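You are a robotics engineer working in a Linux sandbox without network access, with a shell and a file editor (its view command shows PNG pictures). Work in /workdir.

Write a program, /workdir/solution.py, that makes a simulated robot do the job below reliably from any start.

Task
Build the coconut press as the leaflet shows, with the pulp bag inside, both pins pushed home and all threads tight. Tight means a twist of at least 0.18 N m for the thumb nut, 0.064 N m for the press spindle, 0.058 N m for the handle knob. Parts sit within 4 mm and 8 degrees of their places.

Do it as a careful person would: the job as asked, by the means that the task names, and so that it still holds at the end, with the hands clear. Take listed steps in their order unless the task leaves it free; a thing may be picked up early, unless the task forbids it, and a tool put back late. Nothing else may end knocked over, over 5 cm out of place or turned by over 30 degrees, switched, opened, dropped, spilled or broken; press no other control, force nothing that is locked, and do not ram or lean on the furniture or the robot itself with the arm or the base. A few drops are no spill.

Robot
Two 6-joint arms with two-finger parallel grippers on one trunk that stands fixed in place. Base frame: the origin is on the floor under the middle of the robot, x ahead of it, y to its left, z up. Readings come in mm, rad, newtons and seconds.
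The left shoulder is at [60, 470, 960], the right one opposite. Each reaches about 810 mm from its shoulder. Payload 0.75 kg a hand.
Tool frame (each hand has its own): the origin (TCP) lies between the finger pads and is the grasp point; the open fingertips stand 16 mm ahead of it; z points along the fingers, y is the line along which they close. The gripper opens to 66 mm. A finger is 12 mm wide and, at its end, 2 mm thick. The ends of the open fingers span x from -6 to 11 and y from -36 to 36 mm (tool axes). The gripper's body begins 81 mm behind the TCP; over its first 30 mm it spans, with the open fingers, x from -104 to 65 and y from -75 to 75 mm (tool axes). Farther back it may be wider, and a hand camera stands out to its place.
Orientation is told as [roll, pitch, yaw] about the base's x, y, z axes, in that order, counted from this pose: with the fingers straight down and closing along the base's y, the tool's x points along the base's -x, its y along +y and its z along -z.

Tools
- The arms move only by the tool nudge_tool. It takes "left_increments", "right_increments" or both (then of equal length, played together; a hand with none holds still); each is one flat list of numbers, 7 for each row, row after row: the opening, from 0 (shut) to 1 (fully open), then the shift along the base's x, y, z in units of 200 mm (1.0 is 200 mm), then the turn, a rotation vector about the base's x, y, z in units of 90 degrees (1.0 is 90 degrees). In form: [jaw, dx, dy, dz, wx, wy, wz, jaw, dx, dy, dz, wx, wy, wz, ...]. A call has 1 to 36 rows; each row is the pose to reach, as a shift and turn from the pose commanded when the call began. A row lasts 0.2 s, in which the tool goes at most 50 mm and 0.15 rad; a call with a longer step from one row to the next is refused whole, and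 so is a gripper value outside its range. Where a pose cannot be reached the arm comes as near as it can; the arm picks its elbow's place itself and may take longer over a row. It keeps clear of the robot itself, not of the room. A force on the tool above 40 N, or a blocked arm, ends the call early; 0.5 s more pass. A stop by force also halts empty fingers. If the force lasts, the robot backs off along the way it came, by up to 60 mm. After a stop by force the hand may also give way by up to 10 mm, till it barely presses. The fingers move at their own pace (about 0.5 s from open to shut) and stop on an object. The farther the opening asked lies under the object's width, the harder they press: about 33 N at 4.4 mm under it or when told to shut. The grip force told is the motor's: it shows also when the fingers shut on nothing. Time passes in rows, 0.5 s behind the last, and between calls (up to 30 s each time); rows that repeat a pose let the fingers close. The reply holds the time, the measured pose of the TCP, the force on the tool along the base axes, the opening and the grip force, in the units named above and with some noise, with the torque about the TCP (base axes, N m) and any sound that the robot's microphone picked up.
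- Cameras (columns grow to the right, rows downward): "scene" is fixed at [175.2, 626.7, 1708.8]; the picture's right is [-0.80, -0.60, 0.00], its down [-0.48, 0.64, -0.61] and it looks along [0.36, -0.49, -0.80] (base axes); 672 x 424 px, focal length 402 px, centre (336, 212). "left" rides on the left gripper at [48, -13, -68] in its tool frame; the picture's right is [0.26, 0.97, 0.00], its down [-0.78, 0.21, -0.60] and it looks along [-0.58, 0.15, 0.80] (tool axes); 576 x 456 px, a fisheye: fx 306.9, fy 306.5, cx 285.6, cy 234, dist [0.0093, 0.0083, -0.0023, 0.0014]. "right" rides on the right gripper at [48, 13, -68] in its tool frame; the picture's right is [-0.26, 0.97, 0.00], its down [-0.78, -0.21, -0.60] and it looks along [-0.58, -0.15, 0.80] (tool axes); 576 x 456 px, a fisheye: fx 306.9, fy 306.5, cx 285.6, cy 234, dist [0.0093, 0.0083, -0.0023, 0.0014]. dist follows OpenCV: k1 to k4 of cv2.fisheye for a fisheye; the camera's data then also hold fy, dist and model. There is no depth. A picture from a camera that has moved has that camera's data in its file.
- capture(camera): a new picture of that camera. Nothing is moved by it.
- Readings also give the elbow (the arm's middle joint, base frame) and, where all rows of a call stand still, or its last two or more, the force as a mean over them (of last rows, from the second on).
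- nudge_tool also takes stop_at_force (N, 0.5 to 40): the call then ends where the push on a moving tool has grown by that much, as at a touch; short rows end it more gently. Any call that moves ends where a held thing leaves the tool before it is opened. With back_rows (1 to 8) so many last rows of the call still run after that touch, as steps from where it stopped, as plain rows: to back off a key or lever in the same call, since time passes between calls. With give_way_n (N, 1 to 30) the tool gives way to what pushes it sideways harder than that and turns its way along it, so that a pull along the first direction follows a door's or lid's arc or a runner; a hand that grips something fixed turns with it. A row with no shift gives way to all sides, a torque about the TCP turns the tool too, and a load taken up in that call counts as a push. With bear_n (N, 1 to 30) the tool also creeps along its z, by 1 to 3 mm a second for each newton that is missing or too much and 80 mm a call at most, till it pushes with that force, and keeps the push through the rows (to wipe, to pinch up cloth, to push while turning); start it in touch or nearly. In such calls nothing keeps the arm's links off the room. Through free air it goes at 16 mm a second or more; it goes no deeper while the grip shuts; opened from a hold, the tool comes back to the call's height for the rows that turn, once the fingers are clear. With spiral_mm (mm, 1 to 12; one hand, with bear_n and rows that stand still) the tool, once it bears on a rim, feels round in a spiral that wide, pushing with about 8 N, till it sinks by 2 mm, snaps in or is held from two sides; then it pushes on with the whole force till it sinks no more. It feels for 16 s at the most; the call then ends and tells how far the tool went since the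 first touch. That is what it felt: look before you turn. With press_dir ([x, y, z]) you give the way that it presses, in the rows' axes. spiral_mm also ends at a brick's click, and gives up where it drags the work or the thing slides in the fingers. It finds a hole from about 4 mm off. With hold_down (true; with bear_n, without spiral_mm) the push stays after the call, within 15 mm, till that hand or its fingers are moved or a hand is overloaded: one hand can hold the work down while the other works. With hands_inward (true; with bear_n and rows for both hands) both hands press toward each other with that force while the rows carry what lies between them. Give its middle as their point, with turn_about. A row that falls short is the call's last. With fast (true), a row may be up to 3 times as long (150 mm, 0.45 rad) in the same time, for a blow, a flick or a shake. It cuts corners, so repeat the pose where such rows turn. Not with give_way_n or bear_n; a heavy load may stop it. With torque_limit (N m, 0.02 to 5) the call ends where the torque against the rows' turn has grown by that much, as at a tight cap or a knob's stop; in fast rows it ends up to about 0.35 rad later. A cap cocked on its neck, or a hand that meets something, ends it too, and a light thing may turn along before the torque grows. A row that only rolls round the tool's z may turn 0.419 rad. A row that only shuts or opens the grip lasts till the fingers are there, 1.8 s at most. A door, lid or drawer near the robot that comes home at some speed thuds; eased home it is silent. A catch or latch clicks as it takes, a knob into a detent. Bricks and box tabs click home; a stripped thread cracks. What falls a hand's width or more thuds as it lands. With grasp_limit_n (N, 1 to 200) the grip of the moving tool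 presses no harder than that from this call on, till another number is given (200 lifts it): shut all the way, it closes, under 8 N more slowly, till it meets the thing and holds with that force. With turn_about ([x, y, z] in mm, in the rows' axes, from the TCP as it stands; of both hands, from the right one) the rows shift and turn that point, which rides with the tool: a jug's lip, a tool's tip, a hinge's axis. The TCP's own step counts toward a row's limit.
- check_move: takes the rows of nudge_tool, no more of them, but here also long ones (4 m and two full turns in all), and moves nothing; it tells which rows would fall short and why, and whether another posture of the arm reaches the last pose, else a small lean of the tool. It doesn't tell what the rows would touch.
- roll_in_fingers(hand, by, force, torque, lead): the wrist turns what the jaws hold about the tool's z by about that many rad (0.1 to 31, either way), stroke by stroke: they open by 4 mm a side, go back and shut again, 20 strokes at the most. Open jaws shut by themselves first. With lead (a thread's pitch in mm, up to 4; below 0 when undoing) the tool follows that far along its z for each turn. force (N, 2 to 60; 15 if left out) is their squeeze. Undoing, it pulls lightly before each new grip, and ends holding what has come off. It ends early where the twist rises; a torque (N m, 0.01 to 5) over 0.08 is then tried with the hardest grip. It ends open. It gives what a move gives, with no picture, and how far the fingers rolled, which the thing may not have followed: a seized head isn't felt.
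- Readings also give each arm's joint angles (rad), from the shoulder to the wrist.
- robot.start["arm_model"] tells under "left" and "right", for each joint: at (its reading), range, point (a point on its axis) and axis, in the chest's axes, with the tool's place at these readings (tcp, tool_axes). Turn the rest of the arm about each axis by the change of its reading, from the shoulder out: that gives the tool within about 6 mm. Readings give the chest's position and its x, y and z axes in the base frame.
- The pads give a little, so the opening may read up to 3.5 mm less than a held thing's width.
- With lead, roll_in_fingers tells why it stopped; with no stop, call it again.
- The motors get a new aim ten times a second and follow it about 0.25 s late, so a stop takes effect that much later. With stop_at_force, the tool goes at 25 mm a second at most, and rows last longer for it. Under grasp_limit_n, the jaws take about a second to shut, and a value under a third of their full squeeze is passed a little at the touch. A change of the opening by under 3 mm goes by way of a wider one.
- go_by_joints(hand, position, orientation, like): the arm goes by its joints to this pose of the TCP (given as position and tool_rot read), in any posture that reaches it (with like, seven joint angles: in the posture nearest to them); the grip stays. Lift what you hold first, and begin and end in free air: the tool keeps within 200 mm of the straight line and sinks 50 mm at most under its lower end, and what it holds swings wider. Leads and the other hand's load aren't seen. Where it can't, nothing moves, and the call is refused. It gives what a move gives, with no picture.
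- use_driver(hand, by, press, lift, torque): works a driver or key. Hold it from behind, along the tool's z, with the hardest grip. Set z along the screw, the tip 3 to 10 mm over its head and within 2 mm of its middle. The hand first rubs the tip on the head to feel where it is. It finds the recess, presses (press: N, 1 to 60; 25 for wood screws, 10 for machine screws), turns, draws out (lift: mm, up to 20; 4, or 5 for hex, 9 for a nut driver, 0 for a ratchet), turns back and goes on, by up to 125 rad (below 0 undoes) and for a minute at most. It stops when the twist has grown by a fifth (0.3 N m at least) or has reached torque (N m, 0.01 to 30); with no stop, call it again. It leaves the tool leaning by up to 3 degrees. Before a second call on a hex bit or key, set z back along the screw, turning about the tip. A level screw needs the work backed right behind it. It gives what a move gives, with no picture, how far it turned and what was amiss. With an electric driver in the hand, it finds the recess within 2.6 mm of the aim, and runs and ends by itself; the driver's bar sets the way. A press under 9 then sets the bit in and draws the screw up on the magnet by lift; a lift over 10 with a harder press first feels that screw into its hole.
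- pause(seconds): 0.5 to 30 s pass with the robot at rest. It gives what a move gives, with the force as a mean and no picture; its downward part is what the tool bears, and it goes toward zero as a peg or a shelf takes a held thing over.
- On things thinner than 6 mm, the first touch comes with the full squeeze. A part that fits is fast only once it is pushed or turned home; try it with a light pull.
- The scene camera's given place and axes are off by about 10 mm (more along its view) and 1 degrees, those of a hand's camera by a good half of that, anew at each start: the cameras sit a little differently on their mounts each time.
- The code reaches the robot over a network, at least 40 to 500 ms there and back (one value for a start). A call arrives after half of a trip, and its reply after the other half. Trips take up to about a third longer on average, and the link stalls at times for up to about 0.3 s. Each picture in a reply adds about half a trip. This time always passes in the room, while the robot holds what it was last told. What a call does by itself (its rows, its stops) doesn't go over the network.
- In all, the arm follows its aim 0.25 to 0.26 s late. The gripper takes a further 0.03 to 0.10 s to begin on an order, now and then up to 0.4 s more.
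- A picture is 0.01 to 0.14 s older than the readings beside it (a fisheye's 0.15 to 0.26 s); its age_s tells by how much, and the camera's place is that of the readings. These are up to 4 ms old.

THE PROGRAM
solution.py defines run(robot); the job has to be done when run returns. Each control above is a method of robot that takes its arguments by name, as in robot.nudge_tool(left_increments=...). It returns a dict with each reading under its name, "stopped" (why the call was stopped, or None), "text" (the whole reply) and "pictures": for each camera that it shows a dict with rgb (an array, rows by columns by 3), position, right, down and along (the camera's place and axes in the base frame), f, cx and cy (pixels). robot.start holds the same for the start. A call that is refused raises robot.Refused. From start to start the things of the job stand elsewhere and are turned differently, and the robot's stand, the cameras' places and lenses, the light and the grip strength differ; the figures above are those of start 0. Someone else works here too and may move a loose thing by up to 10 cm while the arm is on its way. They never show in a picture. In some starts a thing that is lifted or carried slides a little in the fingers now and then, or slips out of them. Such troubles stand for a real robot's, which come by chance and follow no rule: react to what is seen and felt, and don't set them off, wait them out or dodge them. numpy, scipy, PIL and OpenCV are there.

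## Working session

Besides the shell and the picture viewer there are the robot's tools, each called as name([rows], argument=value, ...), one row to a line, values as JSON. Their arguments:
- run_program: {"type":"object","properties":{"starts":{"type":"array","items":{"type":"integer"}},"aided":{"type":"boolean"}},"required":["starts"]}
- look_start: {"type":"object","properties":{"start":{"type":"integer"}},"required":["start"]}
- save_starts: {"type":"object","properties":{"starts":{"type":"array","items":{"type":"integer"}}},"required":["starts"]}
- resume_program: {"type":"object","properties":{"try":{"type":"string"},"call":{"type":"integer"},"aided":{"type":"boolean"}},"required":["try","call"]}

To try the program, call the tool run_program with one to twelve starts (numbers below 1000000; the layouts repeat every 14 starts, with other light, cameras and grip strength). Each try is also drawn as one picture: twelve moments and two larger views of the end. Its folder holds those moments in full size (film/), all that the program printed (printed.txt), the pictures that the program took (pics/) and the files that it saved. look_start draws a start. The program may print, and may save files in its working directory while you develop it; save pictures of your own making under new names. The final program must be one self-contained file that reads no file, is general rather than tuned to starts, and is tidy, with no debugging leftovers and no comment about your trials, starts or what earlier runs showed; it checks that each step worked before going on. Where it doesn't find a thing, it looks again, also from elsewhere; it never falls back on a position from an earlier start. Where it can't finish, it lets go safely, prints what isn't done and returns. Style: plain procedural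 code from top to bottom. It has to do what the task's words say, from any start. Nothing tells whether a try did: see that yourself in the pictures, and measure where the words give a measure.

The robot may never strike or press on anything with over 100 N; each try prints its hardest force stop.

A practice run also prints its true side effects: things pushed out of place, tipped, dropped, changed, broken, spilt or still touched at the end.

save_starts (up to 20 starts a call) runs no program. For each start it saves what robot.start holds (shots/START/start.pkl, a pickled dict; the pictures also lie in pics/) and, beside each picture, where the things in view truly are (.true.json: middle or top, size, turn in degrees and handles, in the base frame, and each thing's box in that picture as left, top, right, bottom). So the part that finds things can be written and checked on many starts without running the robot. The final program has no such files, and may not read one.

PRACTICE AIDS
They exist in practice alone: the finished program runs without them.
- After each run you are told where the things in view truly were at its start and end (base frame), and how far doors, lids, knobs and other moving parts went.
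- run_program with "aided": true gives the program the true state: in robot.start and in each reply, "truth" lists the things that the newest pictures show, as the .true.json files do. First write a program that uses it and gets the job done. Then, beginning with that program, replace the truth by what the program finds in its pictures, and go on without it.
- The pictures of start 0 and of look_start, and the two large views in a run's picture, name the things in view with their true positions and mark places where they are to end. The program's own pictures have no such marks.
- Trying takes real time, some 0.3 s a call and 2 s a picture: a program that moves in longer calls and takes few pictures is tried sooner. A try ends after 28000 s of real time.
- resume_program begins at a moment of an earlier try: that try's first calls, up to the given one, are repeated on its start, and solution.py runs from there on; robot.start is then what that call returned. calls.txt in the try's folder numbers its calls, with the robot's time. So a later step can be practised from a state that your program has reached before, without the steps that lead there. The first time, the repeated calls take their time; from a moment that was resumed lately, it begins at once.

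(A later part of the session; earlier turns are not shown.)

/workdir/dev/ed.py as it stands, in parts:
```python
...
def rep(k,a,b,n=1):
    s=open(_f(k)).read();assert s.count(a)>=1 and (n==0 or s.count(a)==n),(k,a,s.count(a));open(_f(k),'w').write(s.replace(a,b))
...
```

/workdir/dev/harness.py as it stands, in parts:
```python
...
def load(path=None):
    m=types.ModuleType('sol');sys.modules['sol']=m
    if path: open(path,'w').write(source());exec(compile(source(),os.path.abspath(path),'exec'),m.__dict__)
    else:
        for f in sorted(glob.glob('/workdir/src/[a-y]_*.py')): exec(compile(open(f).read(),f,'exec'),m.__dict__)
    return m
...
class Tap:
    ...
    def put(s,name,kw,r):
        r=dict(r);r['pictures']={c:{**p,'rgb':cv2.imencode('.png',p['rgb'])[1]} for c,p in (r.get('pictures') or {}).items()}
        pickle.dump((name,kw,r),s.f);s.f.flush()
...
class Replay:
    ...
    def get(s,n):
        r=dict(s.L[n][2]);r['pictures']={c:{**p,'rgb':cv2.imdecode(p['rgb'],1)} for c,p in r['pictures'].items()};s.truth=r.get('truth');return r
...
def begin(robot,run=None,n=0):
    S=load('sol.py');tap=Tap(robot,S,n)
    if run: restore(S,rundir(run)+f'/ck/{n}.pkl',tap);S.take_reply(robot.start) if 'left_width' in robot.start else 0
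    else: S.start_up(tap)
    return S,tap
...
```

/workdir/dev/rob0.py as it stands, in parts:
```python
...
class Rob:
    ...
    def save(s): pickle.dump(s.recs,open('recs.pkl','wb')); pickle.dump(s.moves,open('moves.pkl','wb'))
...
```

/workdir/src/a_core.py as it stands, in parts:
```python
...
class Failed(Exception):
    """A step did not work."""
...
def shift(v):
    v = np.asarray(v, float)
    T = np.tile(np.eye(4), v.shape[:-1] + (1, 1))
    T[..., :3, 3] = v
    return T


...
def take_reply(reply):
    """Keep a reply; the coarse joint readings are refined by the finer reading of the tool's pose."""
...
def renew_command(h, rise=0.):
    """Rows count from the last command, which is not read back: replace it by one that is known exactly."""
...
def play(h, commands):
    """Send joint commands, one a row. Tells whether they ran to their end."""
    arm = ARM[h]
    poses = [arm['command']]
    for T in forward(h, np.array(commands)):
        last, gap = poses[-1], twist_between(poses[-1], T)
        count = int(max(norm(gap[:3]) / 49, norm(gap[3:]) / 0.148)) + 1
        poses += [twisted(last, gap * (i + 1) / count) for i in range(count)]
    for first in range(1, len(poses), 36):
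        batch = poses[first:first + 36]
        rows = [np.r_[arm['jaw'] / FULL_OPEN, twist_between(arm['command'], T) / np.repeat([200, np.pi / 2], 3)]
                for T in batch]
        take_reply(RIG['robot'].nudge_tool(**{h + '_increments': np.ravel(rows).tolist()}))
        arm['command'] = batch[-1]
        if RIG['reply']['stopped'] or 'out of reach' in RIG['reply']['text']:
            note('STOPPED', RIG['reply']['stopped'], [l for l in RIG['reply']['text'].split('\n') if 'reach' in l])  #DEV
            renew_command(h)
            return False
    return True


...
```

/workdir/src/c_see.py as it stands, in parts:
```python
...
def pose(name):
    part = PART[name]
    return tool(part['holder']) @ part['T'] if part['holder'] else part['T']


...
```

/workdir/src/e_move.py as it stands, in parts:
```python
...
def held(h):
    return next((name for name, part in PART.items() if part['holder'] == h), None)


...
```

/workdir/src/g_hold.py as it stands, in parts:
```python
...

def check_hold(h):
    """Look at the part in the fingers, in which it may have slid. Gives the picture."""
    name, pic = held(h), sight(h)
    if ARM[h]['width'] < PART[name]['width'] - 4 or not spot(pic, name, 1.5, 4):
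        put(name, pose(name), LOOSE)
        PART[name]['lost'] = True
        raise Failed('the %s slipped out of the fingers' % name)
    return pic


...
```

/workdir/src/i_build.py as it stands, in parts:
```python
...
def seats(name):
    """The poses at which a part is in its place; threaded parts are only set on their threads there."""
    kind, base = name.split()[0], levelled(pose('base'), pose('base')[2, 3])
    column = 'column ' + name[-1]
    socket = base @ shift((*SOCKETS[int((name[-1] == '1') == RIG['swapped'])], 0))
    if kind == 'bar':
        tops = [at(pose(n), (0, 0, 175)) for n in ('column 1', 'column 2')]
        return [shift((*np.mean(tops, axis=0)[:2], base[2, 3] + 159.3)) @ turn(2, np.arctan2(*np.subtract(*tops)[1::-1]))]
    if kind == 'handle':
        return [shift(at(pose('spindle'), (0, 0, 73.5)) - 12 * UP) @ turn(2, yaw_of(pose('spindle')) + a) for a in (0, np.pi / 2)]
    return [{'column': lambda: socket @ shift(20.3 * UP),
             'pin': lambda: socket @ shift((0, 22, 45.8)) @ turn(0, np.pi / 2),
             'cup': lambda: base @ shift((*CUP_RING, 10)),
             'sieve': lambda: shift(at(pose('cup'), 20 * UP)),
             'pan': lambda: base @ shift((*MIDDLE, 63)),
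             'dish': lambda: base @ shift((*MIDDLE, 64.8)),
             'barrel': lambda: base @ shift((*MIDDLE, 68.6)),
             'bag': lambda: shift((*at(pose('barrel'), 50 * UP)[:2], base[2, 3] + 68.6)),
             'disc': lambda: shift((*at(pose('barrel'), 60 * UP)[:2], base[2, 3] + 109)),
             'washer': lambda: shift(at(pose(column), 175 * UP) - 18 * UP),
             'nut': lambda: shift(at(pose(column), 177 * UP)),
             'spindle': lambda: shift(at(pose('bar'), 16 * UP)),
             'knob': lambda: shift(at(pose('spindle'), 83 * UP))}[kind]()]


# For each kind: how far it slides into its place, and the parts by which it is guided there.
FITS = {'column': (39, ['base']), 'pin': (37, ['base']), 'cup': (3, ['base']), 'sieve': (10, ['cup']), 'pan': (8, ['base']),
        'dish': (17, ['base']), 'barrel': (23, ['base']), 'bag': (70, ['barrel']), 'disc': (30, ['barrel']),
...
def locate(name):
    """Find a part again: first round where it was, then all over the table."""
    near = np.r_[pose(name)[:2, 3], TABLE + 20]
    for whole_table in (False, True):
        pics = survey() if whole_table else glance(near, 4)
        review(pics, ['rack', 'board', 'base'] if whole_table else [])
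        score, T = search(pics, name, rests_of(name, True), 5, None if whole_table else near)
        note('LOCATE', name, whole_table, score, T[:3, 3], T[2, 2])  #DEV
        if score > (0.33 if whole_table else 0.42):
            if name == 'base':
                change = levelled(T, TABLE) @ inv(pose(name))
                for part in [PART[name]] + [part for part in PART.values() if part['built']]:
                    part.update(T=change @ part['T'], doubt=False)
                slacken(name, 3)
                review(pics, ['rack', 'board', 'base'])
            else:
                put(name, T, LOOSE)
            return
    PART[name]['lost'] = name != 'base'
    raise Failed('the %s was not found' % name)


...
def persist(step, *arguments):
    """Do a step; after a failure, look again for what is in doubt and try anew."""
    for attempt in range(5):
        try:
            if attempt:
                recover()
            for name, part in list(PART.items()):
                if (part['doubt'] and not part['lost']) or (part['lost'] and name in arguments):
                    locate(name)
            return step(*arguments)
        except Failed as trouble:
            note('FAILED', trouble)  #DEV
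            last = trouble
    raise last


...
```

```bash
cd /workdir; cat src/e_move.py src/f_survey.py; cat dev/harness.py dev/wrap.py dev/ed.py dev/R dev/L
```

```text
# ---------------------------------------------------------------- moving without bumping into things

FINGER_BALLS = np.array([(x, y, z, r) for xs, y, z, r in (
    ((-0.2, 3, 6.2), 1.5, 14.2, 1.8), ((-1.5, 3, 6.5), 3.2, 9, 3), ((-2.5, 6), 5.5, 1, 5), ((-5, 6), 9, -10, 7.5),
    ((-8, 7), 13, -22, 10), ((-12, 10), 15.5, -36, 11), ((-16, 0, 16), 18, -50, 12), ((-10, 10), 18, -64, 12))
    for x in xs])
HAND_BALLS = np.array([(0, y, -84, 24) for y in (-60, -30, 0, 30, 60)] + [
    (51, 14, -79, 20), (30, 10, -97, 22), (-92, 0, -114, 35), (-60, 0, -114, 34), (-10, 0, -110, 39), (0, 0, -155, 38),
    (0, 0, -200, 42)])
TRUNK = [box(181, 700, 0, 841)] + [tube(0, 108, 0, 970, SHOULDER[h][:2]) for h in HANDS]


def hand_balls(h, T, opening):
    """Centres and radii of balls that cover the hand, for a stack of tool poses."""
    finger = FINGER_BALLS + (0, min(opening, FULL_OPEN) / 2, 0, 0)
    hand = np.vstack([finger, finger * (1, -1, 1, 1), HAND_BALLS * (1, SIDE[h], 1, 1)])
    return apply(T, hand[:, :3]), hand[:, 3]


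def balls(h, q, opening):
    """The same for hand and forearm, for a stack of joint angles."""
    F = frames(h, q)
    hand, radii = hand_balls(h, F[6], opening)
    elbow, wrist = F[2][:, None, :3, 3], F[3][:, None, :3, 3]
    forearm = elbow + (wrist - elbow) * np.linspace(0, 0.85, 6)[:, None]
    return np.concatenate([hand, forearm], 1), np.r_[radii, np.full(6, 45)]


def distance(points, solids):
    """Signed distance from points to the nearest of some solids."""
    nearest = np.full(points.shape[:-1], np.inf)
    for is_round, x, y, a, b, z0, z1 in solids:
        dx, dy = points[..., 0] - x, points[..., 1] - y
        r = np.hypot(dx, dy)
        sides = [np.maximum(r - b, a - r) if a else r - b] if is_round else [np.abs(dx) - a, np.abs(dy) - b]
        gaps = np.array(sides + [np.maximum(points[..., 2] - z1, z0 - points[..., 2])])
        nearest = np.minimum(nearest, norm(np.maximum(gaps, 0), axis=0) + np.minimum(gaps.max(0), 0))
    return nearest


def held(h):
    return next((name for name, part in PART.items() if part['holder'] == h), None)


def gaps_to_room(points, radii, skip=()):
    """For each set of balls, its gap to the table, the wall, the trunk and every part that stands about."""
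    gaps = [(gap - radii).min(1) for gap in (points[..., 2] - TABLE, points[..., 1] + 680, distance(points, TRUNK))]
    for name, part in PART.items():
        if name not in skip and not part['lost']:
            local = apply(inv(pose(name)), points)
            gap = norm(local, axis=-1) - shape_of(name)['radius'] - radii
            near = gap < 30
            gap[near] = distance(local[near], shape_of(name)['solids']) - np.broadcast_to(radii, gap.shape)[near]
            gaps.append(gap.min(1))
    return np.array(gaps)


def gap_between(one, other):
    (A, a), (B, b) = one, other
    square = (A * A).sum(-1)[..., None] + (B * B).sum(-1)[..., None, :] - 2 * A @ np.swapaxes(B, -1, -2)
    return (np.sqrt(np.maximum(square, 0)) - a[:, None] - b).min((-1, -2))


def clearance(h, q):
    """The least gap of the arm and its load to anything else, for a stack of joint angles."""
    points, radii = balls(h, q, ARM[h]['width'])
    load, other = held(h), OTHER[h]
    if load:
        edges = shape_of(load)['edges'][::2]
        points = np.concatenate([points, apply(forward(h, q) @ PART[load]['T'], edges[:, :3])], 1)
        radii = np.r_[radii, np.abs(edges[:, 6])]
    return np.minimum(gaps_to_room(points, radii, (load,)).min(0),
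                      gap_between((points, radii), balls(other, joints(other)[None], ARM[other]['width'])))


def strain(h, T):
    """How awkward tool poses are for the arm; infinite where it cannot take them."""
    q, far = inverse(h, T)
    margin = np.concatenate([np.minimum(q - JOINT_LOW, JOINT_HIGH - q) / 0.12, (REACH - far[..., None]) / 14], -1)
    return np.where(margin.min(-1) > 0, np.exp(-np.maximum(margin, 0)).sum(-1) + 0.03 * (q[..., 3] ** 2), np.inf)


def effort(h, T, opening, skip=(), overlap=2.):
    """The strain of a stack of tool poses, and a cost for coming near things."""
    cost = strain(h, T)
    fine = np.isfinite(cost)
    if fine.any():
        gaps = gaps_to_room(*balls(h, inverse(h, T[fine])[0], opening), skip)
        nearness = (np.exp(-np.maximum(gaps, 0) / 4) + 3 * np.maximum(-gaps, 0)).sum(0)
        cost[fine] += np.where(gaps.min(0) > -overlap, nearness, np.inf)
    return cost


def blindness(h, T, name):
    """A cost for tool poses from which little of a part falls in the free part of the picture."""
    X = apply(inv(T @ camera_mount(h, np.zeros(6))) @ pose(name), shape_of(name)['edges'][::7, :3])
    across, down = np.abs(np.arctan2(X[..., 0], X[..., 2])), np.arctan2(X[..., 1], X[..., 2])
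    return 5 * np.exp(-8 * np.mean((across < 0.9) & (down > -0.72) & (down < 0.35 * across - 0.1), axis=-1))


def find_route(h, start, end):
    """Joint angles to go through so as to keep clear; near its ends the way may be as tight as they are."""
    ends = np.array([start, end])
    tips, gaps, random = forward(h, ends)[:, :3, 3], clearance(h, ends), RIG['random']

    def is_free(a, b, slope):
        q = np.linspace(a, b, int(np.abs((b - a) * (45, 45, 35, 20, 20, 12)).max()) + 3)
        needed = gaps - 1.5 + slope * norm(forward(h, q)[:, None, :3, 3] - tips, axis=-1)
        return np.all(clearance(h, q) > np.minimum(needed.min(1), 170 * slope))

    def raised(q, rise, scatter):
        T = forward(h, q)
        inward = (SHOULDER[h] - T[:3, 3]) * (1, 1, 0)
        ways = np.array([UP, inward / norm(inward), -T[:3, 2], random.normal(size=3)])
        T = shift(rise * ((1, 0.25, 0, 0) + scatter * random.random(4) * (-1, 1, 1, 1)) @ ways) @ T
        return np.clip(inverse(h, T)[0], JOINT_LOW + (0, 0, 0.35, 0, 0, 0), JOINT_HIGH)

    trees = [[start]], [[end]]
    for attempt in range(-1, 600):
        slope, side = 0.13 if attempt < 200 else 0.06, attempt % 2
        if attempt >= 0:
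            branch = trees[side][random.integers(len(trees[side])) * (attempt > 7)]
            q = raised(branch[-1], (40, 80, 130, 190)[attempt // 2 % 4], attempt > 7)
            q = q + (ends[1 - side] - q) * random.random(6) * (len(branch) > 1)
            if not is_free(branch[-1], q, slope):
                continue
            trees[side].append(branch + [q])
        for other in sorted(trees[1 - side], key=lambda branch: norm(branch[-1] - trees[side][-1][-1]))[:3]:
            if is_free(trees[side][-1][-1], other[-1], slope):
                return (trees[side][-1] + other[::-1])[::1 - 2 * side]
    raise Failed('there is no free way for the %s arm' % h)


def travel(h, T):
    """Bring the tool to a pose through free air. Friction in a stretched arm can pass for a force, so it tries twice."""
    for _ in range(2):
        route = find_route(h, joints(h), inverse(h, T)[0])
        if send(h, np.vstack([joint_line(h, a, b, 0.7 if held(h) else 1) for a, b in zip(route, route[1:])]), 0.1):
            return
    raise Failed('the %s arm was stopped on its way' % h)


def glide(h, T, step=10., touching=False):
    """Move the tool along a straight line; where it is meant to touch something, a stop is no failure."""
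    for _ in range(3):
        start = tool(h)
        twist = twist_between(start, T)
        count = int(max(norm(twist[:3]), 150 * norm(twist[3:])) / step) + 2
        poses = np.array([twisted(start, twist * share) for share in np.r_[np.arange(1, count) / (count - 0.7), 1]])
        if send(h, inverse(h, poses)[0], 0 if touching else 0.15) or touching or norm((T - tool(h))[:3, 3]) < 4:
            return
    raise Failed('the %s arm was stopped' % h)


def small_steps(h, point, shifts):
    """Joint angles that shift a point at the hand by the three big joints, which move finer than the wrist."""
    q = joints(h)
    return q + np.pad(np.asarray(shifts) @ inv(jacobian(h, q, point)[:3, :3]).T, ((0, 0), (0, 3)))


def trim(h, local, target, tolerance=0.5, loose_axis=(0, 0, 0)):
    """Bring a point that rides with the tool to its target: each big joint is urged harder till it creeps there."""
    urge, weight = np.full((3, 6), 0.75), np.eye(3) - 0.65 * np.outer(loose_axis, loose_axis)
    for attempt in range(10):
        point, q = at(tool(h), local), ARM[h]['read']
        miss, J = weight @ (target - point), weight @ jacobian(h, joints(h), point)[:3]
        note('  trim', target - point)  #DEV
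        if norm(miss) < tolerance * (1 + attempt / 10):
            return
        steps = [np.linalg.lstsq(np.r_[J * (*use, 0, 0, 0), 25 * np.eye(6)], np.r_[miss, np.zeros(6)], rcond=None)[0].round(6)
                 for use in np.ndindex(2, 2, 2)][1:]
        step = min(steps, key=lambda step: norm(miss - J @ step) + 0.25 * np.count_nonzero(step))
        way, used = np.sign(step), (np.sign(step).astype(int), np.arange(6))
        rest = q + lead(h, q, 0)
        kept = rest + np.clip(inverse(h, ARM[h]['command'])[0] - rest, -JOINT_FRICTION / 2, JOINT_FRICTION / 2)
        push = np.where(way, q + step + lead(h, q, way * urge[used]), kept)
        play(h, [push, push, np.where(way, rest + step / 2, kept)])
        short = way * (q + step - ARM[h]['read']) / (lead(h, q, 1) - lead(h, q, 0))
        urge[used] += np.clip(0.7 * short, -0.3, 0.25) + 0.05 * np.sign(short)


def park(h):
    if norm(tool(h)[:3, 3] - (260, -430 * SIDE[h], 1050)) > 30:
        travel(h, tool_pose((260, -430 * SIDE[h], 1050), 0, 0))


def view_poses(point, far, tilts=(0, 15, 30, 45)):
    """Tool poses that have the point in the free part of the picture, at about that distance from the fingers."""
    heading, tilt, roll = np.meshgrid(np.arange(0, 360, 30), tilts, np.arange(0, 360, 45))
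    return tool_pose(point, *(DEG * np.array([heading, tilt, roll]).reshape(3, -1))) @ shift((0.25 * far - 10, 0, -far))


def look_at(point, far, hands=HANDS, unlike=()):
    """A picture of the point from an easy pose that differs from those of the given pictures."""
    poses = view_poses(point, far)
    sameness = sum(2 * np.exp(-norm(poses[:, :3, :3] - pic['tool'][:3, :3], axis=(1, 2)))
                   + 2 * np.exp(-3 * norm(poses[:, :3, 2] - pic['tool'][:3, 2], axis=1)) for pic in unlike)
    costs = np.array([effort(h, poses, ARM[h]['width']) + effort(h, shift((0, 0, -15)) @ poses, FULL_OPEN)
                      + sameness + 2 * (1 + poses[:, 2, 2]) for h in hands])
    k, best = np.unravel_index(costs.argmin(), costs.shape)
    if not np.isfinite(costs.min()):
        raise Failed('no camera can be brought there')
    park(OTHER[hands[k]])
    travel(hands[k], poses[best])
    return snap(hands[k])


# ---------------------------------------------------------------- getting to know the table

SURVEY = [(330, -250, 1040, 0, 0, 0), (290, -70, 1010, 10, -10, 0), (420, -100, 1000, 70, 8, -25),
          (550, -120, 1010, 35, 22, -10), (550, -280, 1010, 0, 5, 0), (540, -450, 1010, 0, 0, -15),
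          (400, -460, 1010, 90, -15, -90), (270, -470, 980, 0, -12, 0), (390, -420, 1000, 90, 22, 0),
          (580, -340, 1010, 0, 18, 160), (500, -110, 1010, 40, 25, 150), (350, -190, 960, 90, 0, 0)]
BY_SIZE = ['leaflet', 'pan', 'dish', 'barrel', 'bar', 'disc', 'bag', 'sieve', 'cup', 'handle', 'column 1', 'column 2',
           'pin 1', 'pin 2', 'nut 1', 'nut 2', 'knob', 'spindle', 'washer 1', 'washer 2']
LOOSE = np.array([2, 2, 2, 0.06, 0.06, 0.06])
FLAT = np.array([1, 1, 0.01, 2e-5, 2e-5, 0.006])


def survey(hands=HANDS):
    """Pictures of the whole table; the list above is for the right hand, and is mirrored for the left."""
    pics = []
    for h in hands:
        park(OTHER[h])
        for x, y, z, heading, tilt, roll in SURVEY:
            T = tool_pose((x, SIDE[h] * y, z), SIDE[h] * heading * DEG, tilt * DEG, SIDE[h] * roll * DEG)
            if clearance(h, inverse(h, T[None])[0])[0] > 20:
                travel(h, T)
                pics.append(snap(h))
    return pics


def balance_colours(pics):
    """Take each camera's colour cast from the wood of the boards."""
    grid = np.stack(np.meshgrid(np.arange(-150, 151, 10), np.arange(-130, 131, 10), 10), -1).reshape(-1, 3)
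    points = np.vstack([apply(pose(name), grid) for name in ('rack', 'board')])
    for h in HANDS:
        own = [(pic, pixels(pic, points)) for pic in pics if pic['hand'] == h]
        light = np.log(np.vstack([sample(pic['rgb'], uv)[sample(pic['clear'], uv)] for pic, uv in own]) + 8.)
        cast = np.median(light - light[:, 1:2], axis=0) - (0.21, 0, -0.33)
        ARM[h]['gain'] = np.exp(-1.07 * cast)
        for pic, _ in own:
            pic['rgb'] = balanced(pic['rgb'], ARM[h]['gain'])


def circle_base(pics):
    """Pictures of the base from several sides, with each hand."""
    middle, views = guesses(pics, 'base', np.eye(4), 1)[0][:3, 3] + 30 * UP, []
    put('unknown', shift((560, -380, TABLE)), np.zeros(6))
    for h in HANDS[::-1]:
        own = []
        for far in (215, 200, 200, 190, 190):
            own.append(look_at(middle, far, (h,), own))
            observe(own[-1], 'fingers')
        views += own
    PART['unknown']['lost'] = True
    return views


def find_base(views):
    """Find the base in each picture by itself; how the findings differ tells the arms' errors."""
    cov, findings = np.diag([6, 6, 7, 0.03, 0.03, 0.04]) ** 2, []
    for pic in views:
        attend(pic)
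        fits = [fit([pic], 'base', T @ turn(2, yaw), cov) for T in guesses([pic], 'base', np.eye(4), 2) for yaw in (0, np.pi)]
        T, _, match = fit([pic], 'base', max(fits, key=lambda result: result[2])[0], cov / 4)
        findings.append((match, pic, inv(pic['camera']) @ T))
    findings.sort(key=lambda finding: -finding[0])
    note('base', np.array([f[0] for f in findings]) * 10)  #DEV
    match, pic, seen = findings[0]
    if match < 0.55:
        raise Failed('the base was not found')
    put('base', levelled(pic['camera'] @ seen, TABLE), 12 * FLAT)
    for match, pic, seen in findings:
        attend(pic)
        observe(pic, 'base', 0.58, seen if match > 0.62 else None)


def yaw_of(T):
    return np.arctan2(T[1, 0], T[0, 0])


def levelled(T, height):
    return shift((*T[:2, 3], height)) @ turn(2, yaw_of(T))


def review(pics, names, least=0.55):
    for pic in pics:
        attend(pic)
        for name in names:
            observe(pic, name, least)
    for pic in pics:
        attend(pic)


def find_boards(pics):
    review(pics, [])
    wood = plan_view(pics, TABLE + 10, lambda rgb: likeness(rgb, 'wood')[..., None])[..., 0]
    outline = np.pad(np.pad(np.zeros((152, 132)), 4, constant_values=1), 4, constant_values=-1)
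    for name, side in (('rack', -1), ('board', 1)):
        score = cv2.filter2D(wood * (side * MAP[..., 1] > 0), -1, outline, borderType=cv2.BORDER_CONSTANT)
        put(name, shift((*MAP.reshape(-1, 2)[score.argmax()] - CELL / 2, TABLE)), 5 * FLAT)
    review(pics, ['rack', 'board'], 0.62)
    FILTER['cov'] *= 4
    review(pics, ['fingers', 'base', 'rack', 'board'])


def calibrate():
    """Learn both arms' errors from the fingers, the base and the two boards. Gives the pictures taken."""
    for h in HANDS:
        park(h)
        for opening in (25, 45, FULL_OPEN):
            set_jaw(h, opening)
            observe(snap(h), 'fingers')
    pics = survey()
    views = circle_base(pics)
    find_base(views)
    pics = views + sorted(pics, key=lambda pic: norm(pic['camera'][:2, 3] - pose('base')[:2, 3]))
    find_boards(pics)
    balance_colours(pics)
    return pics


def rests_of(name, fallen=False):
    """The ways in which a part may rest on a level place."""
    rests = {'leaflet': [turn(1, 30 * DEG)],
             'pin': [shift((50, 0, 15)) @ turn(1, -90 * DEG), shift((50, 0, 2)) @ turn(1, -81 * DEG)][:1 + fallen],
             'column': [np.eye(4), shift((90, 0, 7)) @ turn(1, -90 * DEG)][:1 + fallen],
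             'spindle': [np.eye(4), shift((45, 0, 8)) @ turn(1, -84 * DEG)]}
    return rests.get(name.split()[0], [np.eye(4)])


def with_hole_found(pics, name, T):
    """A column's pose, turned by a quarter if need be: its faces mirror the wood, but its cross hole looks grey."""
    def greyness(U):
        faces = [(pic, *in_sight(pic, name, U, line((0, y, 21), (0, y, 48), 16)[:, :3])) for pic in pics for y in (-7.3, 7.3)]
        tints = [np.log(sample(pic['rgb'], uv) + 8.) @ (-1, 0, 1) for pic, _, uv, seen in faces if seen[5:].all()]
        return sum(tint[:8].max() - tint[8:].max() for tint in tints) + 0.4 * abs(U[:3, 1] @ pose('rack')[:3, 0])

    note('hole', greyness(T), greyness(T @ turn(2, np.pi / 2)))  #DEV
    return max(T, T @ turn(2, np.pi / 2), key=greyness)


def take_stock(pics, names):
    """Find the named parts in pictures of the table."""
    for name in names:
        if name in PART:
            PART[name]['lost'] = True
    for name in names:
        score, T = search(pics, name, rests_of(name))
        put(name, with_hole_found(pics, name, T) if name.startswith('column') else T, LOOSE)
        PART[name].update(lost=score < 0.36, score=score)

"""dev wrapper: logs calls, streams replies to calls.pkl, saves checkpoints"""
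import os,sys
os.environ['OMP_NUM_THREADS']=os.environ['OPENBLAS_NUM_THREADS']='1'
import re,glob,types,pickle,time,numpy as np,cv2,traceback
np.set_printoptions(precision=1,suppress=True,linewidth=220)
def source(): return ''.join(open(f).read() for f in sorted(glob.glob('/workdir/src/[a-y]_*.py')))
def load(path=None):
    m=types.ModuleType('sol');sys.modules['sol']=m
    if path: open(path,'w').write(source());exec(compile(source(),os.path.abspath(path),'exec'),m.__dict__)
    else:
        for f in sorted(glob.glob('/workdir/src/[a-y]_*.py')): exec(compile(open(f).read(),f,'exec'),m.__dict__)
    return m
def fmt(a): return ' '.join('%.2f'%x if isinstance(x,(float,np.floating)) else str(x) for x in a)
class Tap:
    def __init__(s,robot,S,n=0):
        s.robot=robot;s.start=robot.start;s.Refused=robot.Refused;s.f=open('calls.pkl','wb');s.n=n;open('n0','w').write(str(n));s.log=open('log.txt','w');s.t=robot.start.get('t',0);s.S=S;s.truth=robot.start.get('truth')
        s.put('start',{},robot.start);S.note=s.note
    def note(s,*a,seen=None):
        if seen:
            if not seen[3]: return
            with open('seen.pkl','ab') as f: pickle.dump((s.n,seen[1],seen[3],seen[2],seen[0]['camera'],np.float32(s.S.expected_edges(*seen[:3])[0])),f)
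        print('%d %.0f'%(s.n,s.t),fmt(a),file=s.log,flush=True)
    def put(s,name,kw,r):
        r=dict(r);r['pictures']={c:{**p,'rgb':cv2.imencode('.png',p['rgb'])[1]} for c,p in (r.get('pictures') or {}).items()}
        pickle.dump((name,kw,r),s.f);s.f.flush()
    def __getattr__(s,name):
        def call(**kw):
            r=getattr(s.robot,name)(**kw);s.n+=1;s.t=r.get('t',s.t);s.truth=r.get('truth',s.truth);s.put(name,kw,r)
            for l in r.get('text','').split('\n'):
                if not re.match(r'(stops so far|t:|left_|right_|chest|taken|(left|right) joints allow|$)',l): s.note('TEXT',l[:170])
            return r
        return call
    def checkpoint(s,tag):
        S=s.S;os.makedirs('ck',exist_ok=True);s.note('CHECKPOINT',tag,'cpu',time.process_time())
        pickle.dump(({k:v for k,v in S.RIG.items() if k!='robot'},S.ARM,S.PART,S.FILTER),open(f'ck/{s.n}.pkl','wb'))
def restore(S,path,robot):
    for d,v in zip((S.RIG,S.ARM,S.PART,S.FILTER),pickle.load(open(path,'rb'))): d.clear();d.update(v)
    S.RIG['robot']=robot
def rundir(run): return glob.glob(f'/workdir/runs/{run}')[0]
def calls(run,decode=True):
    with open(rundir(run)+'/calls.pkl','rb') as f:
        while True:
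            try: name,kw,r=pickle.load(f)
            except Exception: return
            if decode:
                for p in r['pictures'].values(): p['rgb']=cv2.imdecode(p['rgb'],1)
            yield name,kw,r
class Replay:
    """feeds recorded replies back; moves are matched loosely, captures in order"""
    class Refused(Exception): pass
    class End(BaseException): pass
    def __init__(s,run,S,n=0):
        s.L=list(calls(run,False));s.n=n;s.start=s.get(n);S.note=lambda *a,**k:print(s.n,fmt(a))
    def get(s,n):
        r=dict(s.L[n][2]);r['pictures']={c:{**p,'rgb':cv2.imdecode(p['rgb'],1)} for c,p in r['pictures'].items()};s.truth=r.get('truth');return r
    def __getattr__(s,name):
        def call(**kw):
            s.n+=1
            if s.n>=len(s.L) or s.L[s.n][0]!=name: raise s.End(f'diverged at {s.n}: {name}')
            return s.get(s.n)
        return call
def packed(pics): return [{**{k:v for k,v in p.items() if k not in('grain','clear')},'rgb':cv2.imencode('.png',p['rgb'])[1]} for p in pics]
def unpacked(S,pics):
    for p in pics: p['rgb']=cv2.imdecode(p['rgb'],1);S.attend(p)
    return pics

def begin(robot,run=None,n=0):
    S=load('sol.py');tap=Tap(robot,S,n)
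    if run: restore(S,rundir(run)+f'/ck/{n}.pkl',tap);S.take_reply(robot.start) if 'left_width' in robot.start else 0
    else: S.start_up(tap)
    return S,tap
def stream(path):
    with open(path,'rb') as f:
        while True:
            try: yield pickle.load(f)
            except Exception: return
def short(e): return '%s: %s @ %s'%(type(e).__name__,e,' '.join('%s:%d'%(f.name,f.lineno) for f in traceback.extract_tb(e.__traceback__)[1:]))
def guarded(f):
    def run(robot):
        try: f(robot)
        except Exception as e: print(short(e))
    return run

def go(robot,upto='knob',frm=None):
    """the steps of run(), with checkpoints"""
    S,tap=begin(robot,*(frm or ()))
    if not frm: S.prepare()
    if not S.RIG.get('drawn') and not S.PART['column 1']['built']: tap.checkpoint('drag');S.persist(S.draw_base_near);S.RIG['drawn']=1
    for n in S.ORDER[:S.ORDER.index(upto)+1]:
        if not S.PART[n]['built']:
            tap.checkpoint(n)
            if n[-1]=='1': S.pair_up(n[:-2])
            S.persist(S.install,n)
    tap.checkpoint('end');return S,tap
import sys; sys.path.insert(0,'/workdir/dev')
from harness import *
@guarded
def run(robot): go(robot,*eval(open('/workdir/dev/from').read()))
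import glob,re
def _f(k): return glob.glob(f'/workdir/src/{k}_*.py')[0]
def rep(k,a,b,n=1):
    s=open(_f(k)).read();assert s.count(a)>=1 and (n==0 or s.count(a)==n),(k,a,s.count(a));open(_f(k),'w').write(s.replace(a,b))
def fn(k,name,new):
    """replace a whole top-level function"""
    s=open(_f(k)).read();a=s.index('\ndef '+name+'(')+1;m=re.search(r'\n\n\n(?=\S)',s[a:]);b=a+m.end() if m else len(s)
    open(_f(k),'w').write(s[:a]+(new.strip('\n')+('\n\n\n' if m else '\n\n') if new else '')+s[b:])

def sh(name,new):
    s=open(_f('b')).read();a=s.index("    '%s': shape("%name);b=a+1+re.search(r"\n(    '\w+': shape|\})",s[a:]).start()
    open(_f('b'),'w').write(s[:a]+"    '%s': shape(%s),\n"%(name,new)+s[b:])
#!/bin/bash
# R run : short report
for d in /workdir/runs/$1*/; do echo "== $(basename $d)"; grep -E "PLACED|FAILED|TEXT|LOCATE|STOCK|STOPPED|wiggled|clear|TIGHT" $d/log.txt | python3 -c "
import sys,re
o=[]
for l in sys.stdin:
    w=l.split()
    if w[2]=='PLACED':
        a,b,c=map(float,w[-3:]);o.append(''.join(w[3:-3])+'@'+w[0]+('(%.1f,%.1f,%.0f)'%(a,b,c) if a>1.5 or abs(b)>1.5 or c>2.5 else ''))
    elif w[2]=='wiggled': o.append('~')
    else: o.append('<'+re.sub(r' +',' ',' '.join(w[:1]+w[2:]))[:90]+'>')
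print(' '.join(o).replace('~ ','~')[:${2:-900}])"; done
#!/bin/bash
# L run from to [pattern]
awk -v a=$2 -v b=${3:-99999} '$1>=a && $1<=b' /workdir/runs/${1/_/_start}/log.txt | grep -v "saw fingers\|saw rack\|saw board" | grep -E "${4:-.}" | sed 's/\[ */[/g; s/  */ /g; s/ \]/]/g' | cut -d' ' -f1,3- | cut -c1-200
```

```bash
cd /workdir; nproc; ls runs | tail -8
```

```text
2
018_start2
018_start5
018_start6
019_start5
020_start10
020_start2
020_start5
020_start6
```

```bash
cd /workdir/dev; cat dry.py D v.py f.py
```

```text
"""planner only: perfect arm, parts where the survey found them"""
from off import *
def dry(l,verbose=False):
    S=load();sv(S,l);P,F,_=pickle.load(open(f'st{l}.pkl','rb'));S.PART.update(P);S.FILTER.update(F);S.FILTER['x']*=0;log=[];S.note=lambda *a,**k:(log.append(a),verbose and print(fmt(a)))
    S.RIG.update(random=np.random.default_rng(0),swapped=bool(S.pose('base')[0,0]>0))
    for n,p in P.items():
        p['lost']=p.get('score',1)<.3 or (n.startswith('washer') and p['score']<.36);p['built']=False
        if n.startswith('column'): p['T']=S.shift((*p['T'][:2,3],750))@S.turn(2,np.pi/2)
    for h in S.HANDS: S.ARM[h].update(read=S.inverse(h,S.tool_pose((260,-430*S.SIDE[h],1050),0,0))[0],width=66,jaw=66,load=0)
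    def send(h,path,*a,**k):
        assert np.isfinite(path).all();S.ARM[h]['read']=path[-1];return True
    def jaw(h,o,f=0): S.ARM[h].update(jaw=o,width=o or sys._getframe(1).f_locals.get('width',0))
    def slide(h,goal,*a,**k): S.glide(h,goal@S.inv(S.PART[S.held(h)]['T']))
    S.send,S.set_jaw,S.snap,S.observe,S.trim,S.slide_in=send,jaw,lambda h:dict(hand=h,tool=S.tool(h)),lambda *a,**k:True,lambda *a,**k:0,slide
    def locate(n):
        f=sys._getframe(1).f_locals
        if 'socket' in f: S.PART[n]['T']=S.shift(f['way'])@S.pose(n)
        if 'local' in f:
            T=S.pose(n);a=S.at(T,f['local'])+.8*f['way'];b=S.at(T,f['local']*(-.55,0,1));d=(a-b)*f['end']
            S.PART[n]['T']=S.shift(a)@S.turn(2,np.arctan2(d[1],d[0]))@S.shift(-f['local']);log.append(('drawn',))
    S.locate=locate
    return S,log
if __name__=='__main__':
  for l in eval(sys.argv[1]):
    S,log=dry(l,len(sys.argv)>2);out=[];t0=time.time()
    for n in ['drag']*hasattr(S,'draw_base_near')+S.ORDER:
        log.clear();S.PART.get(n,{})['lost']=False
        try:
            if n=='drag': S.draw_base_near();out.append('%s%s'%(np.int32(S.pose('base')[:2,3]),[a[1] for a in log if a[0]=='clear']));continue
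            if n[-1]=='1': S.PART[n[:-1]+'2']['lost']=False;S.pair_up(n[:-2])
            S.install(n);out.append('D'*log.count(('drawn',))+''.join('(%s)'%a[1] for a in log if a[0]=='clear')+n[:4].strip()+n[-1:]*n[-1].isdigit()+':'+''.join('%s%.0f'%(a[3][0],a[2]) for a in log if a[0]=='PLAN'))
        except Exception as e:
            out.append('!%s<%s>'%(n,short(e).split(' @')[-1].split()[-1] if 'Failed' in short(e) else short(e)))
            if n!='drag': S.put(n,S.seats(n)[0],S.LOOSE)
            for h in S.HANDS: S.ARM[h]['read']=S.inverse(h,S.tool_pose((260,-430*S.SIDE[h],1050),0,0))[0]
        if n[:3] in('nut','spi'): S.PART[n]['T']=S.shift((0,0,-14 if n[0]=='n' else -28))@S.PART[n]['T']
    print(l,*out,round(time.time()-t0))
bash par.sh dry.py 2>&1 | cut -c1-400 | sed -E 's/ [a-z]+[12]?:p[0-5]\b//g'
"""v.py run:calls ... [z=zoom] [r=row]: pictures of those calls with the fitted edges"""
from off import *
o=dict(a.split('=') for a in sys.argv[1:] if '=' in a);z=float(o.get('z',0));ims=[]
for a in [a for a in sys.argv[1:] if ':' in a]:
  run,want=a.split(':');run=run.replace('_','_start')+'*'*('_' not in run);want=list(map(int,want.split(',')));n0=int(open(rundir(run)+'/n0').read())
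  seen=[s for s in stream(rundir(run)+'/seen.pkl') if s[1] not in('fingers','rack','board')];last=None
  for n,(name,kw,r) in enumerate(calls(run,False),n0):
    if name=='capture': last=n,r['pictures'][kw['camera']]['rgb']
    if n in want:
        im=cv2.imdecode(last[1],1);k=z or .69;im=cv2.resize(im,None,fx=k,fy=k,interpolation=cv2.INTER_CUBIC if k>1 else cv2.INTER_AREA)
        for j,s in enumerate({s[1]:s for s in seen if s[0]==last[0]}.values()):
            for u in s[5][:9999*int(o.get('e',1))]: cv2.circle(im,tuple(np.int32(((u+.5)*k-.5)*8)),5,[(255,0,255),(0,90,255),(255,255,0),(255,0,0)][j%4],-1,cv2.LINE_AA,3)
        if z: im=cv2.getRectSubPix(im,(int(o.get('w',400)),int(o.get('h',330))),(float(o.get('c',286))*k,float(o.get('r',215))*k))
        ims.append(label(im,last[0]))
    if n>max(want): break
pack(ims)
from harness import *
a,b=int(sys.argv[2]),int(sys.argv[3]);n0=int(open(rundir(sys.argv[1]+'*')+'/n0').read())
for n,(name,kw,r) in enumerate(calls(sys.argv[1]+'*',False),n0):
    if a<=n<=b and name!='capture':
        h='left' if 'left_increments' in kw or kw.get('hand')=='left' else 'right'
        print(n,h[0],len(kw.get(h+'_increments',[]))//7,np.array(r[h+'_position']),np.array(r[h+'_contact_force']),np.int32(np.array(r[h+'_moment'])*100),r[h+'_width'])
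```

```bash
cd /workdir/dev; cat > /tmp/e.py <<'EOF'
from ed import *
rep('i',"shift((0, 22, 45.8))","shift((0, 20.5, 45.8))")
rep('i',"shift((*CUP_RING, 10))","shift((*CUP_RING, 11))")
rep('i',"lambda: shift(at(pose('cup'), 20 * UP))","lambda: base @ shift((*CUP_RING, 30.5))")
rep('i',"'sieve': (10, ['cup'])","'sieve': (10, ['base'])")
rep('i',"MIDDLE, 64.8","MIDDLE, 67.5");rep('i',"MIDDLE, 68.6","MIDDLE, 71.5");rep('i',"base[2, 3] + 68.6","base[2, 3] + 72.5")
rep('a',"""            renew_command(h)
            return False
""","""            slipped = held(h) and 'left the tool' in str(RIG['reply']['stopped'])
            renew_command(h)
            if slipped:
                lose(held(h))
            return False
""")
rep('g',"""        put(name, pose(name), LOOSE)
        PART[name]['lost'] = True
        raise Failed('the %s slipped out of the fingers' % name)
""","""        lose(name)
""")
rep('g',"def check_hold(h):",'''def lose(name):
    put(name, pose(name), LOOSE)
    PART[name].update(lost=True, doubt=True)
    raise Failed('the %s slipped out of the fingers' % name)


def check_hold(h):''')
rep('i',"if (part['doubt'] and not part['lost']) or","if part['doubt'] or")
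rep('i',"    PART[name]['lost'] = name != 'base'\n","    PART[name].update(lost=name != 'base', doubt=False)\n")
EOF
PYTHONPATH=. python /tmp/e.py
cat >> harness.py <<'EOF'

def key(r): return np.r_[r['left_position'],r['right_position'],r['left_width'],r['right_width'],100*np.array(r['right_tool_rot'])]
def whence(robot):
    """the checkpoint whose readings are nearest to robot.start"""
    if robot.start.get('t',1)<0.5: return None
    if 'left_position' not in robot.start: return eval(open('/workdir/dev/ck').read())
    fs=glob.glob('/workdir/runs/*/ck/*.npy');k=key(robot.start);f=min(sorted(fs),key=lambda f:np.linalg.norm(np.load(f)-k))
    return f.split('/')[-3],int(os.path.basename(f)[:-4])
EOF
python - <<'EOF'
s=open('/workdir/dev/harness.py').read()
s=s.replace("        pickle.dump(({k:v for k,v in S.RIG","        np.save(f'ck/{s.n}.npy',key(S.RIG['reply']))\n        pickle.dump(({k:v for k,v in S.RIG")
s=s.replace("S=s.S;os.makedirs('ck',exist_ok=True);","S=s.S;S.take_reply(s.pause(seconds=0.5));os.makedirs('ck',exist_ok=True);")
s=s.replace("    S,tap=begin(robot,*(frm or ()))","    frm=whence(robot);S,tap=begin(robot,*(frm or ()))")
open('/workdir/dev/harness.py','w').write(s)
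EOF
echo "'washer 2'," > from; echo "('020_start5',542)" > ck; tail -3 ../runs/020_start5/calls.txt | cut -c1-150; sed -n 540,544p ../runs/020_start5/calls.txt | cut -c1-100
```

```text
690 1448.9 s nudge_tool
691 1450.9 s nudge_tool
692 1455.6 s nudge_tool
540 1099.7 s nudge_tool
541 1101.7 s nudge_tool
542 1101.7 s capture
543 1107.0 s nudge_tool
544 1108.0 s nudge_tool
```

resume_program(try="020_start5", call=542, aided=true)

```text
start 5: the program ran to its end; ended at 1102 s after 0 calls; force stops 0; side effects: none; picture: runs/021_start5/film.png
truly, at the start (base frame, mm): press base middle [461.0, 28.0, 775.0], turned -91.0 degrees; square column middle [526.0, -292.0, 839.0], turned -90.0 degrees; locking pin middle [351.0, -262.0, 766.0], turned -90.0 degrees; thick washer middle [488.0, -262.0, 753.0], turned -33.0 degrees; square column middle [526.0, -362.0, 839.0], turned -90.0 degrees; locking pin middle [351.0, -318.0, 766.0], turned -90.0 degrees; thick washer middle [490.0, -317.0, 753.0], turned 41.0 degrees; milk cup middle [288.0, 76.0, 756.0], turned -21.0 degrees; little sieve middle [395.0, 482.0, 752.0], turned 21.0 degrees; spouted pan middle [526.0, 415.0, 759.0], turned -170.0 degrees; drain dish middle [554.0, 244.0, 763.0], turned -90.0 degrees; perforated barrel middle [428.0, 238.0, 785.0], turned -90.0 degrees; pulp bag middle [372.0, -162.0, 777.0], turned -35.0 degrees; pressure disc middle [349.0, 347.0, 770.0], turned -81.0 degrees; cross bar middle [570.0, -315.0, 766.0], turned 90.0 degrees; turning handle middle [682.0, -279.0, 746.0], turned -51.0 degrees
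truly, at the end (base frame, mm): press base middle [383.0, 6.0, 775.0], turned -87.0 degrees; square column middle [411.0, 102.0, 849.0], turned 93.0 degrees; locking pin middle [402.0, 102.0, 786.0], turned -85.0 degrees; square column middle [421.0, -87.0, 849.0], turned -87.0 degrees; locking pin middle [411.0, -87.0, 786.0], turned -87.0 degrees; milk cup middle [320.0, 2.0, 767.0], turned -19.0 degrees; little sieve middle [318.0, 1.0, 783.0], turned 111.0 degrees; spouted pan middle [401.0, 7.0, 813.0], turned -89.0 degrees; drain dish middle [414.0, 7.0, 821.0], turned -16.0 degrees; perforated barrel middle [415.0, 7.0, 847.0], turned -56.0 degrees; pulp bag middle [371.0, -163.0, 777.0], turned -35.0 degrees; pressure disc middle [349.0, 347.0, 770.0], turned -81.0 degrees; cross bar middle [570.0, -316.0, 766.0], turned 91.0 degrees; turning handle middle [682.0, -279.0, 746.0], turned -51.0 degrees; thumb nut middle [465.0, -164.0, 757.0], turned -119.0 degrees; thumb nut middle [338.0, -421.0, 747.0], turned 82.0 degrees
ValueError: min() iterable argument is empty @ run:4 go:87 whence:102
```

```bash
cd /workdir/dev; sed -i 's/S=s.S;S.take_reply(s.pause(seconds=0.5));/S=s.S;/' harness.py; python - <<'EOF'
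from harness import *
for f in glob.glob('/workdir/runs/020*/ck/*.pkl'): np.save(f[:-4]+'.npy',key(pickle.load(open(f,'rb'))[0]['reply']))
EOF
```

```text
(no output)
```

resume_program(try="020_start5", call=542, aided=true)

```text
start 5: the program ran to its end; ended at 1476 s after 167 calls; force stops 0; side effects: pr plate is still touched; picture: runs/022_start5/film.png
truly, at the start (base frame, mm): press base middle [461.0, 28.0, 775.0], turned -91.0 degrees; square column middle [526.0, -292.0, 839.0], turned -90.0 degrees; locking pin middle [351.0, -262.0, 766.0], turned -90.0 degrees; thick washer middle [488.0, -262.0, 753.0], turned -33.0 degrees; square column middle [526.0, -362.0, 839.0], turned -90.0 degrees; locking pin middle [351.0, -318.0, 766.0], turned -90.0 degrees; thick washer middle [490.0, -317.0, 753.0], turned 41.0 degrees; milk cup middle [288.0, 76.0, 756.0], turned -21.0 degrees; little sieve middle [395.0, 482.0, 752.0], turned 21.0 degrees; spouted pan middle [526.0, 415.0, 759.0], turned -170.0 degrees; drain dish middle [554.0, 244.0, 763.0], turned -90.0 degrees; perforated barrel middle [428.0, 238.0, 785.0], turned -90.0 degrees; pulp bag middle [372.0, -162.0, 777.0], turned -35.0 degrees; pressure disc middle [349.0, 347.0, 770.0], turned -81.0 degrees; cross bar middle [570.0, -315.0, 766.0], turned 90.0 degrees; turning handle middle [682.0, -279.0, 746.0], turned -51.0 degrees
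truly, at the end (base frame, mm): press base middle [383.0, 6.0, 775.0], turned -87.0 degrees; square column middle [411.0, 102.0, 849.0], turned 93.0 degrees; locking pin middle [401.0, 102.0, 786.0], turned -85.0 degrees; square column middle [421.0, -87.0, 849.0], turned -87.0 degrees; locking pin middle [411.0, -87.0, 786.0], turned -87.0 degrees; milk cup middle [320.0, 2.0, 767.0], turned -19.0 degrees; little sieve middle [318.0, 1.0, 783.0], turned 111.0 degrees; spouted pan middle [402.0, 6.0, 813.0], turned -88.0 degrees; drain dish middle [417.0, 5.0, 821.0], turned -15.0 degrees; perforated barrel middle [418.0, 3.0, 847.0], turned -48.0 degrees; pulp bag middle [421.0, 1.0, 839.0], turned -92.0 degrees; pressure disc middle [419.0, 2.0, 913.0], turned 9.0 degrees; cross bar middle [570.0, -316.0, 766.0], turned 91.0 degrees; turning handle middle [682.0, -279.0, 746.0], turned -51.0 degrees; thumb nut middle [465.0, -164.0, 757.0], turned -119.0 degrees; thumb nut middle [338.0, -421.0, 747.0], turned 82.0 degrees
Failed: the disc does not go in @ run:4 go:94 persist:1829 persist:1825 install:1797 slide_in:1504
```

```bash
cd /workdir/dev; ./R 022 2500
```

```text
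== 022_start5
bag@576 ~~~~<609 FAILED the disc does not go in> ~~~~<635 FAILED the disc does not go in> ~~~~<664 FAILED the disc does not go in> ~~~~<684 FAILED the disc does not go in> ~~~~<709 FAILED the disc does not go in>
```

```bash
cd /workdir/dev; ./L 022_5 556 609 "slide|PLACED|wiggled|grip|grasp"; python v.py 022_5:576,596
```

```text
564 slide [0.4 0.2 61.8] 64.20
565 slide [0.5 -1. 50.7] 54.80
566 slide [-0.1 -0.9 41.] 43.75
567 slide [-0.3 -0.7 33.3] 34.04
568 slide [0.3 -0.4 23.6] 26.27
569 slide [0.5 -1.1 11.4] 16.57
570 slide [0.2 0.1 1.6] 4.41
571 slide [-1. 2.4 1.] -3
576 PLACED bag 1.40 0.07 1.07
576 grasp disc [('left', 1.5, 15), ('right', inf, 70)]
585 grip disc 30.70 32 [0.6 0. 0.6]
597 slide [1.7 1.7 24.2] 25.34
598 slide [1.7 1.1 15.] 17.22
599 slide [1.3 0.6 5.9] 7.96
600 slide [-0.1 -1.5 3.5] -1.14
601 wiggled [0.6 -1. 3.5]
602 slide [-0.2 -1.9 3.3] -3
603 wiggled [-0.3 -2. 3.3]
604 slide [0. -1.4 3.3] -3
605 wiggled [-0.8 -1. 3.4]
606 slide [-0.9 -1.5 3.2] -3
607 wiggled [-1.2 -1.7 3.3]
608 slide [-0.8 -1.3 3.3] -3
```

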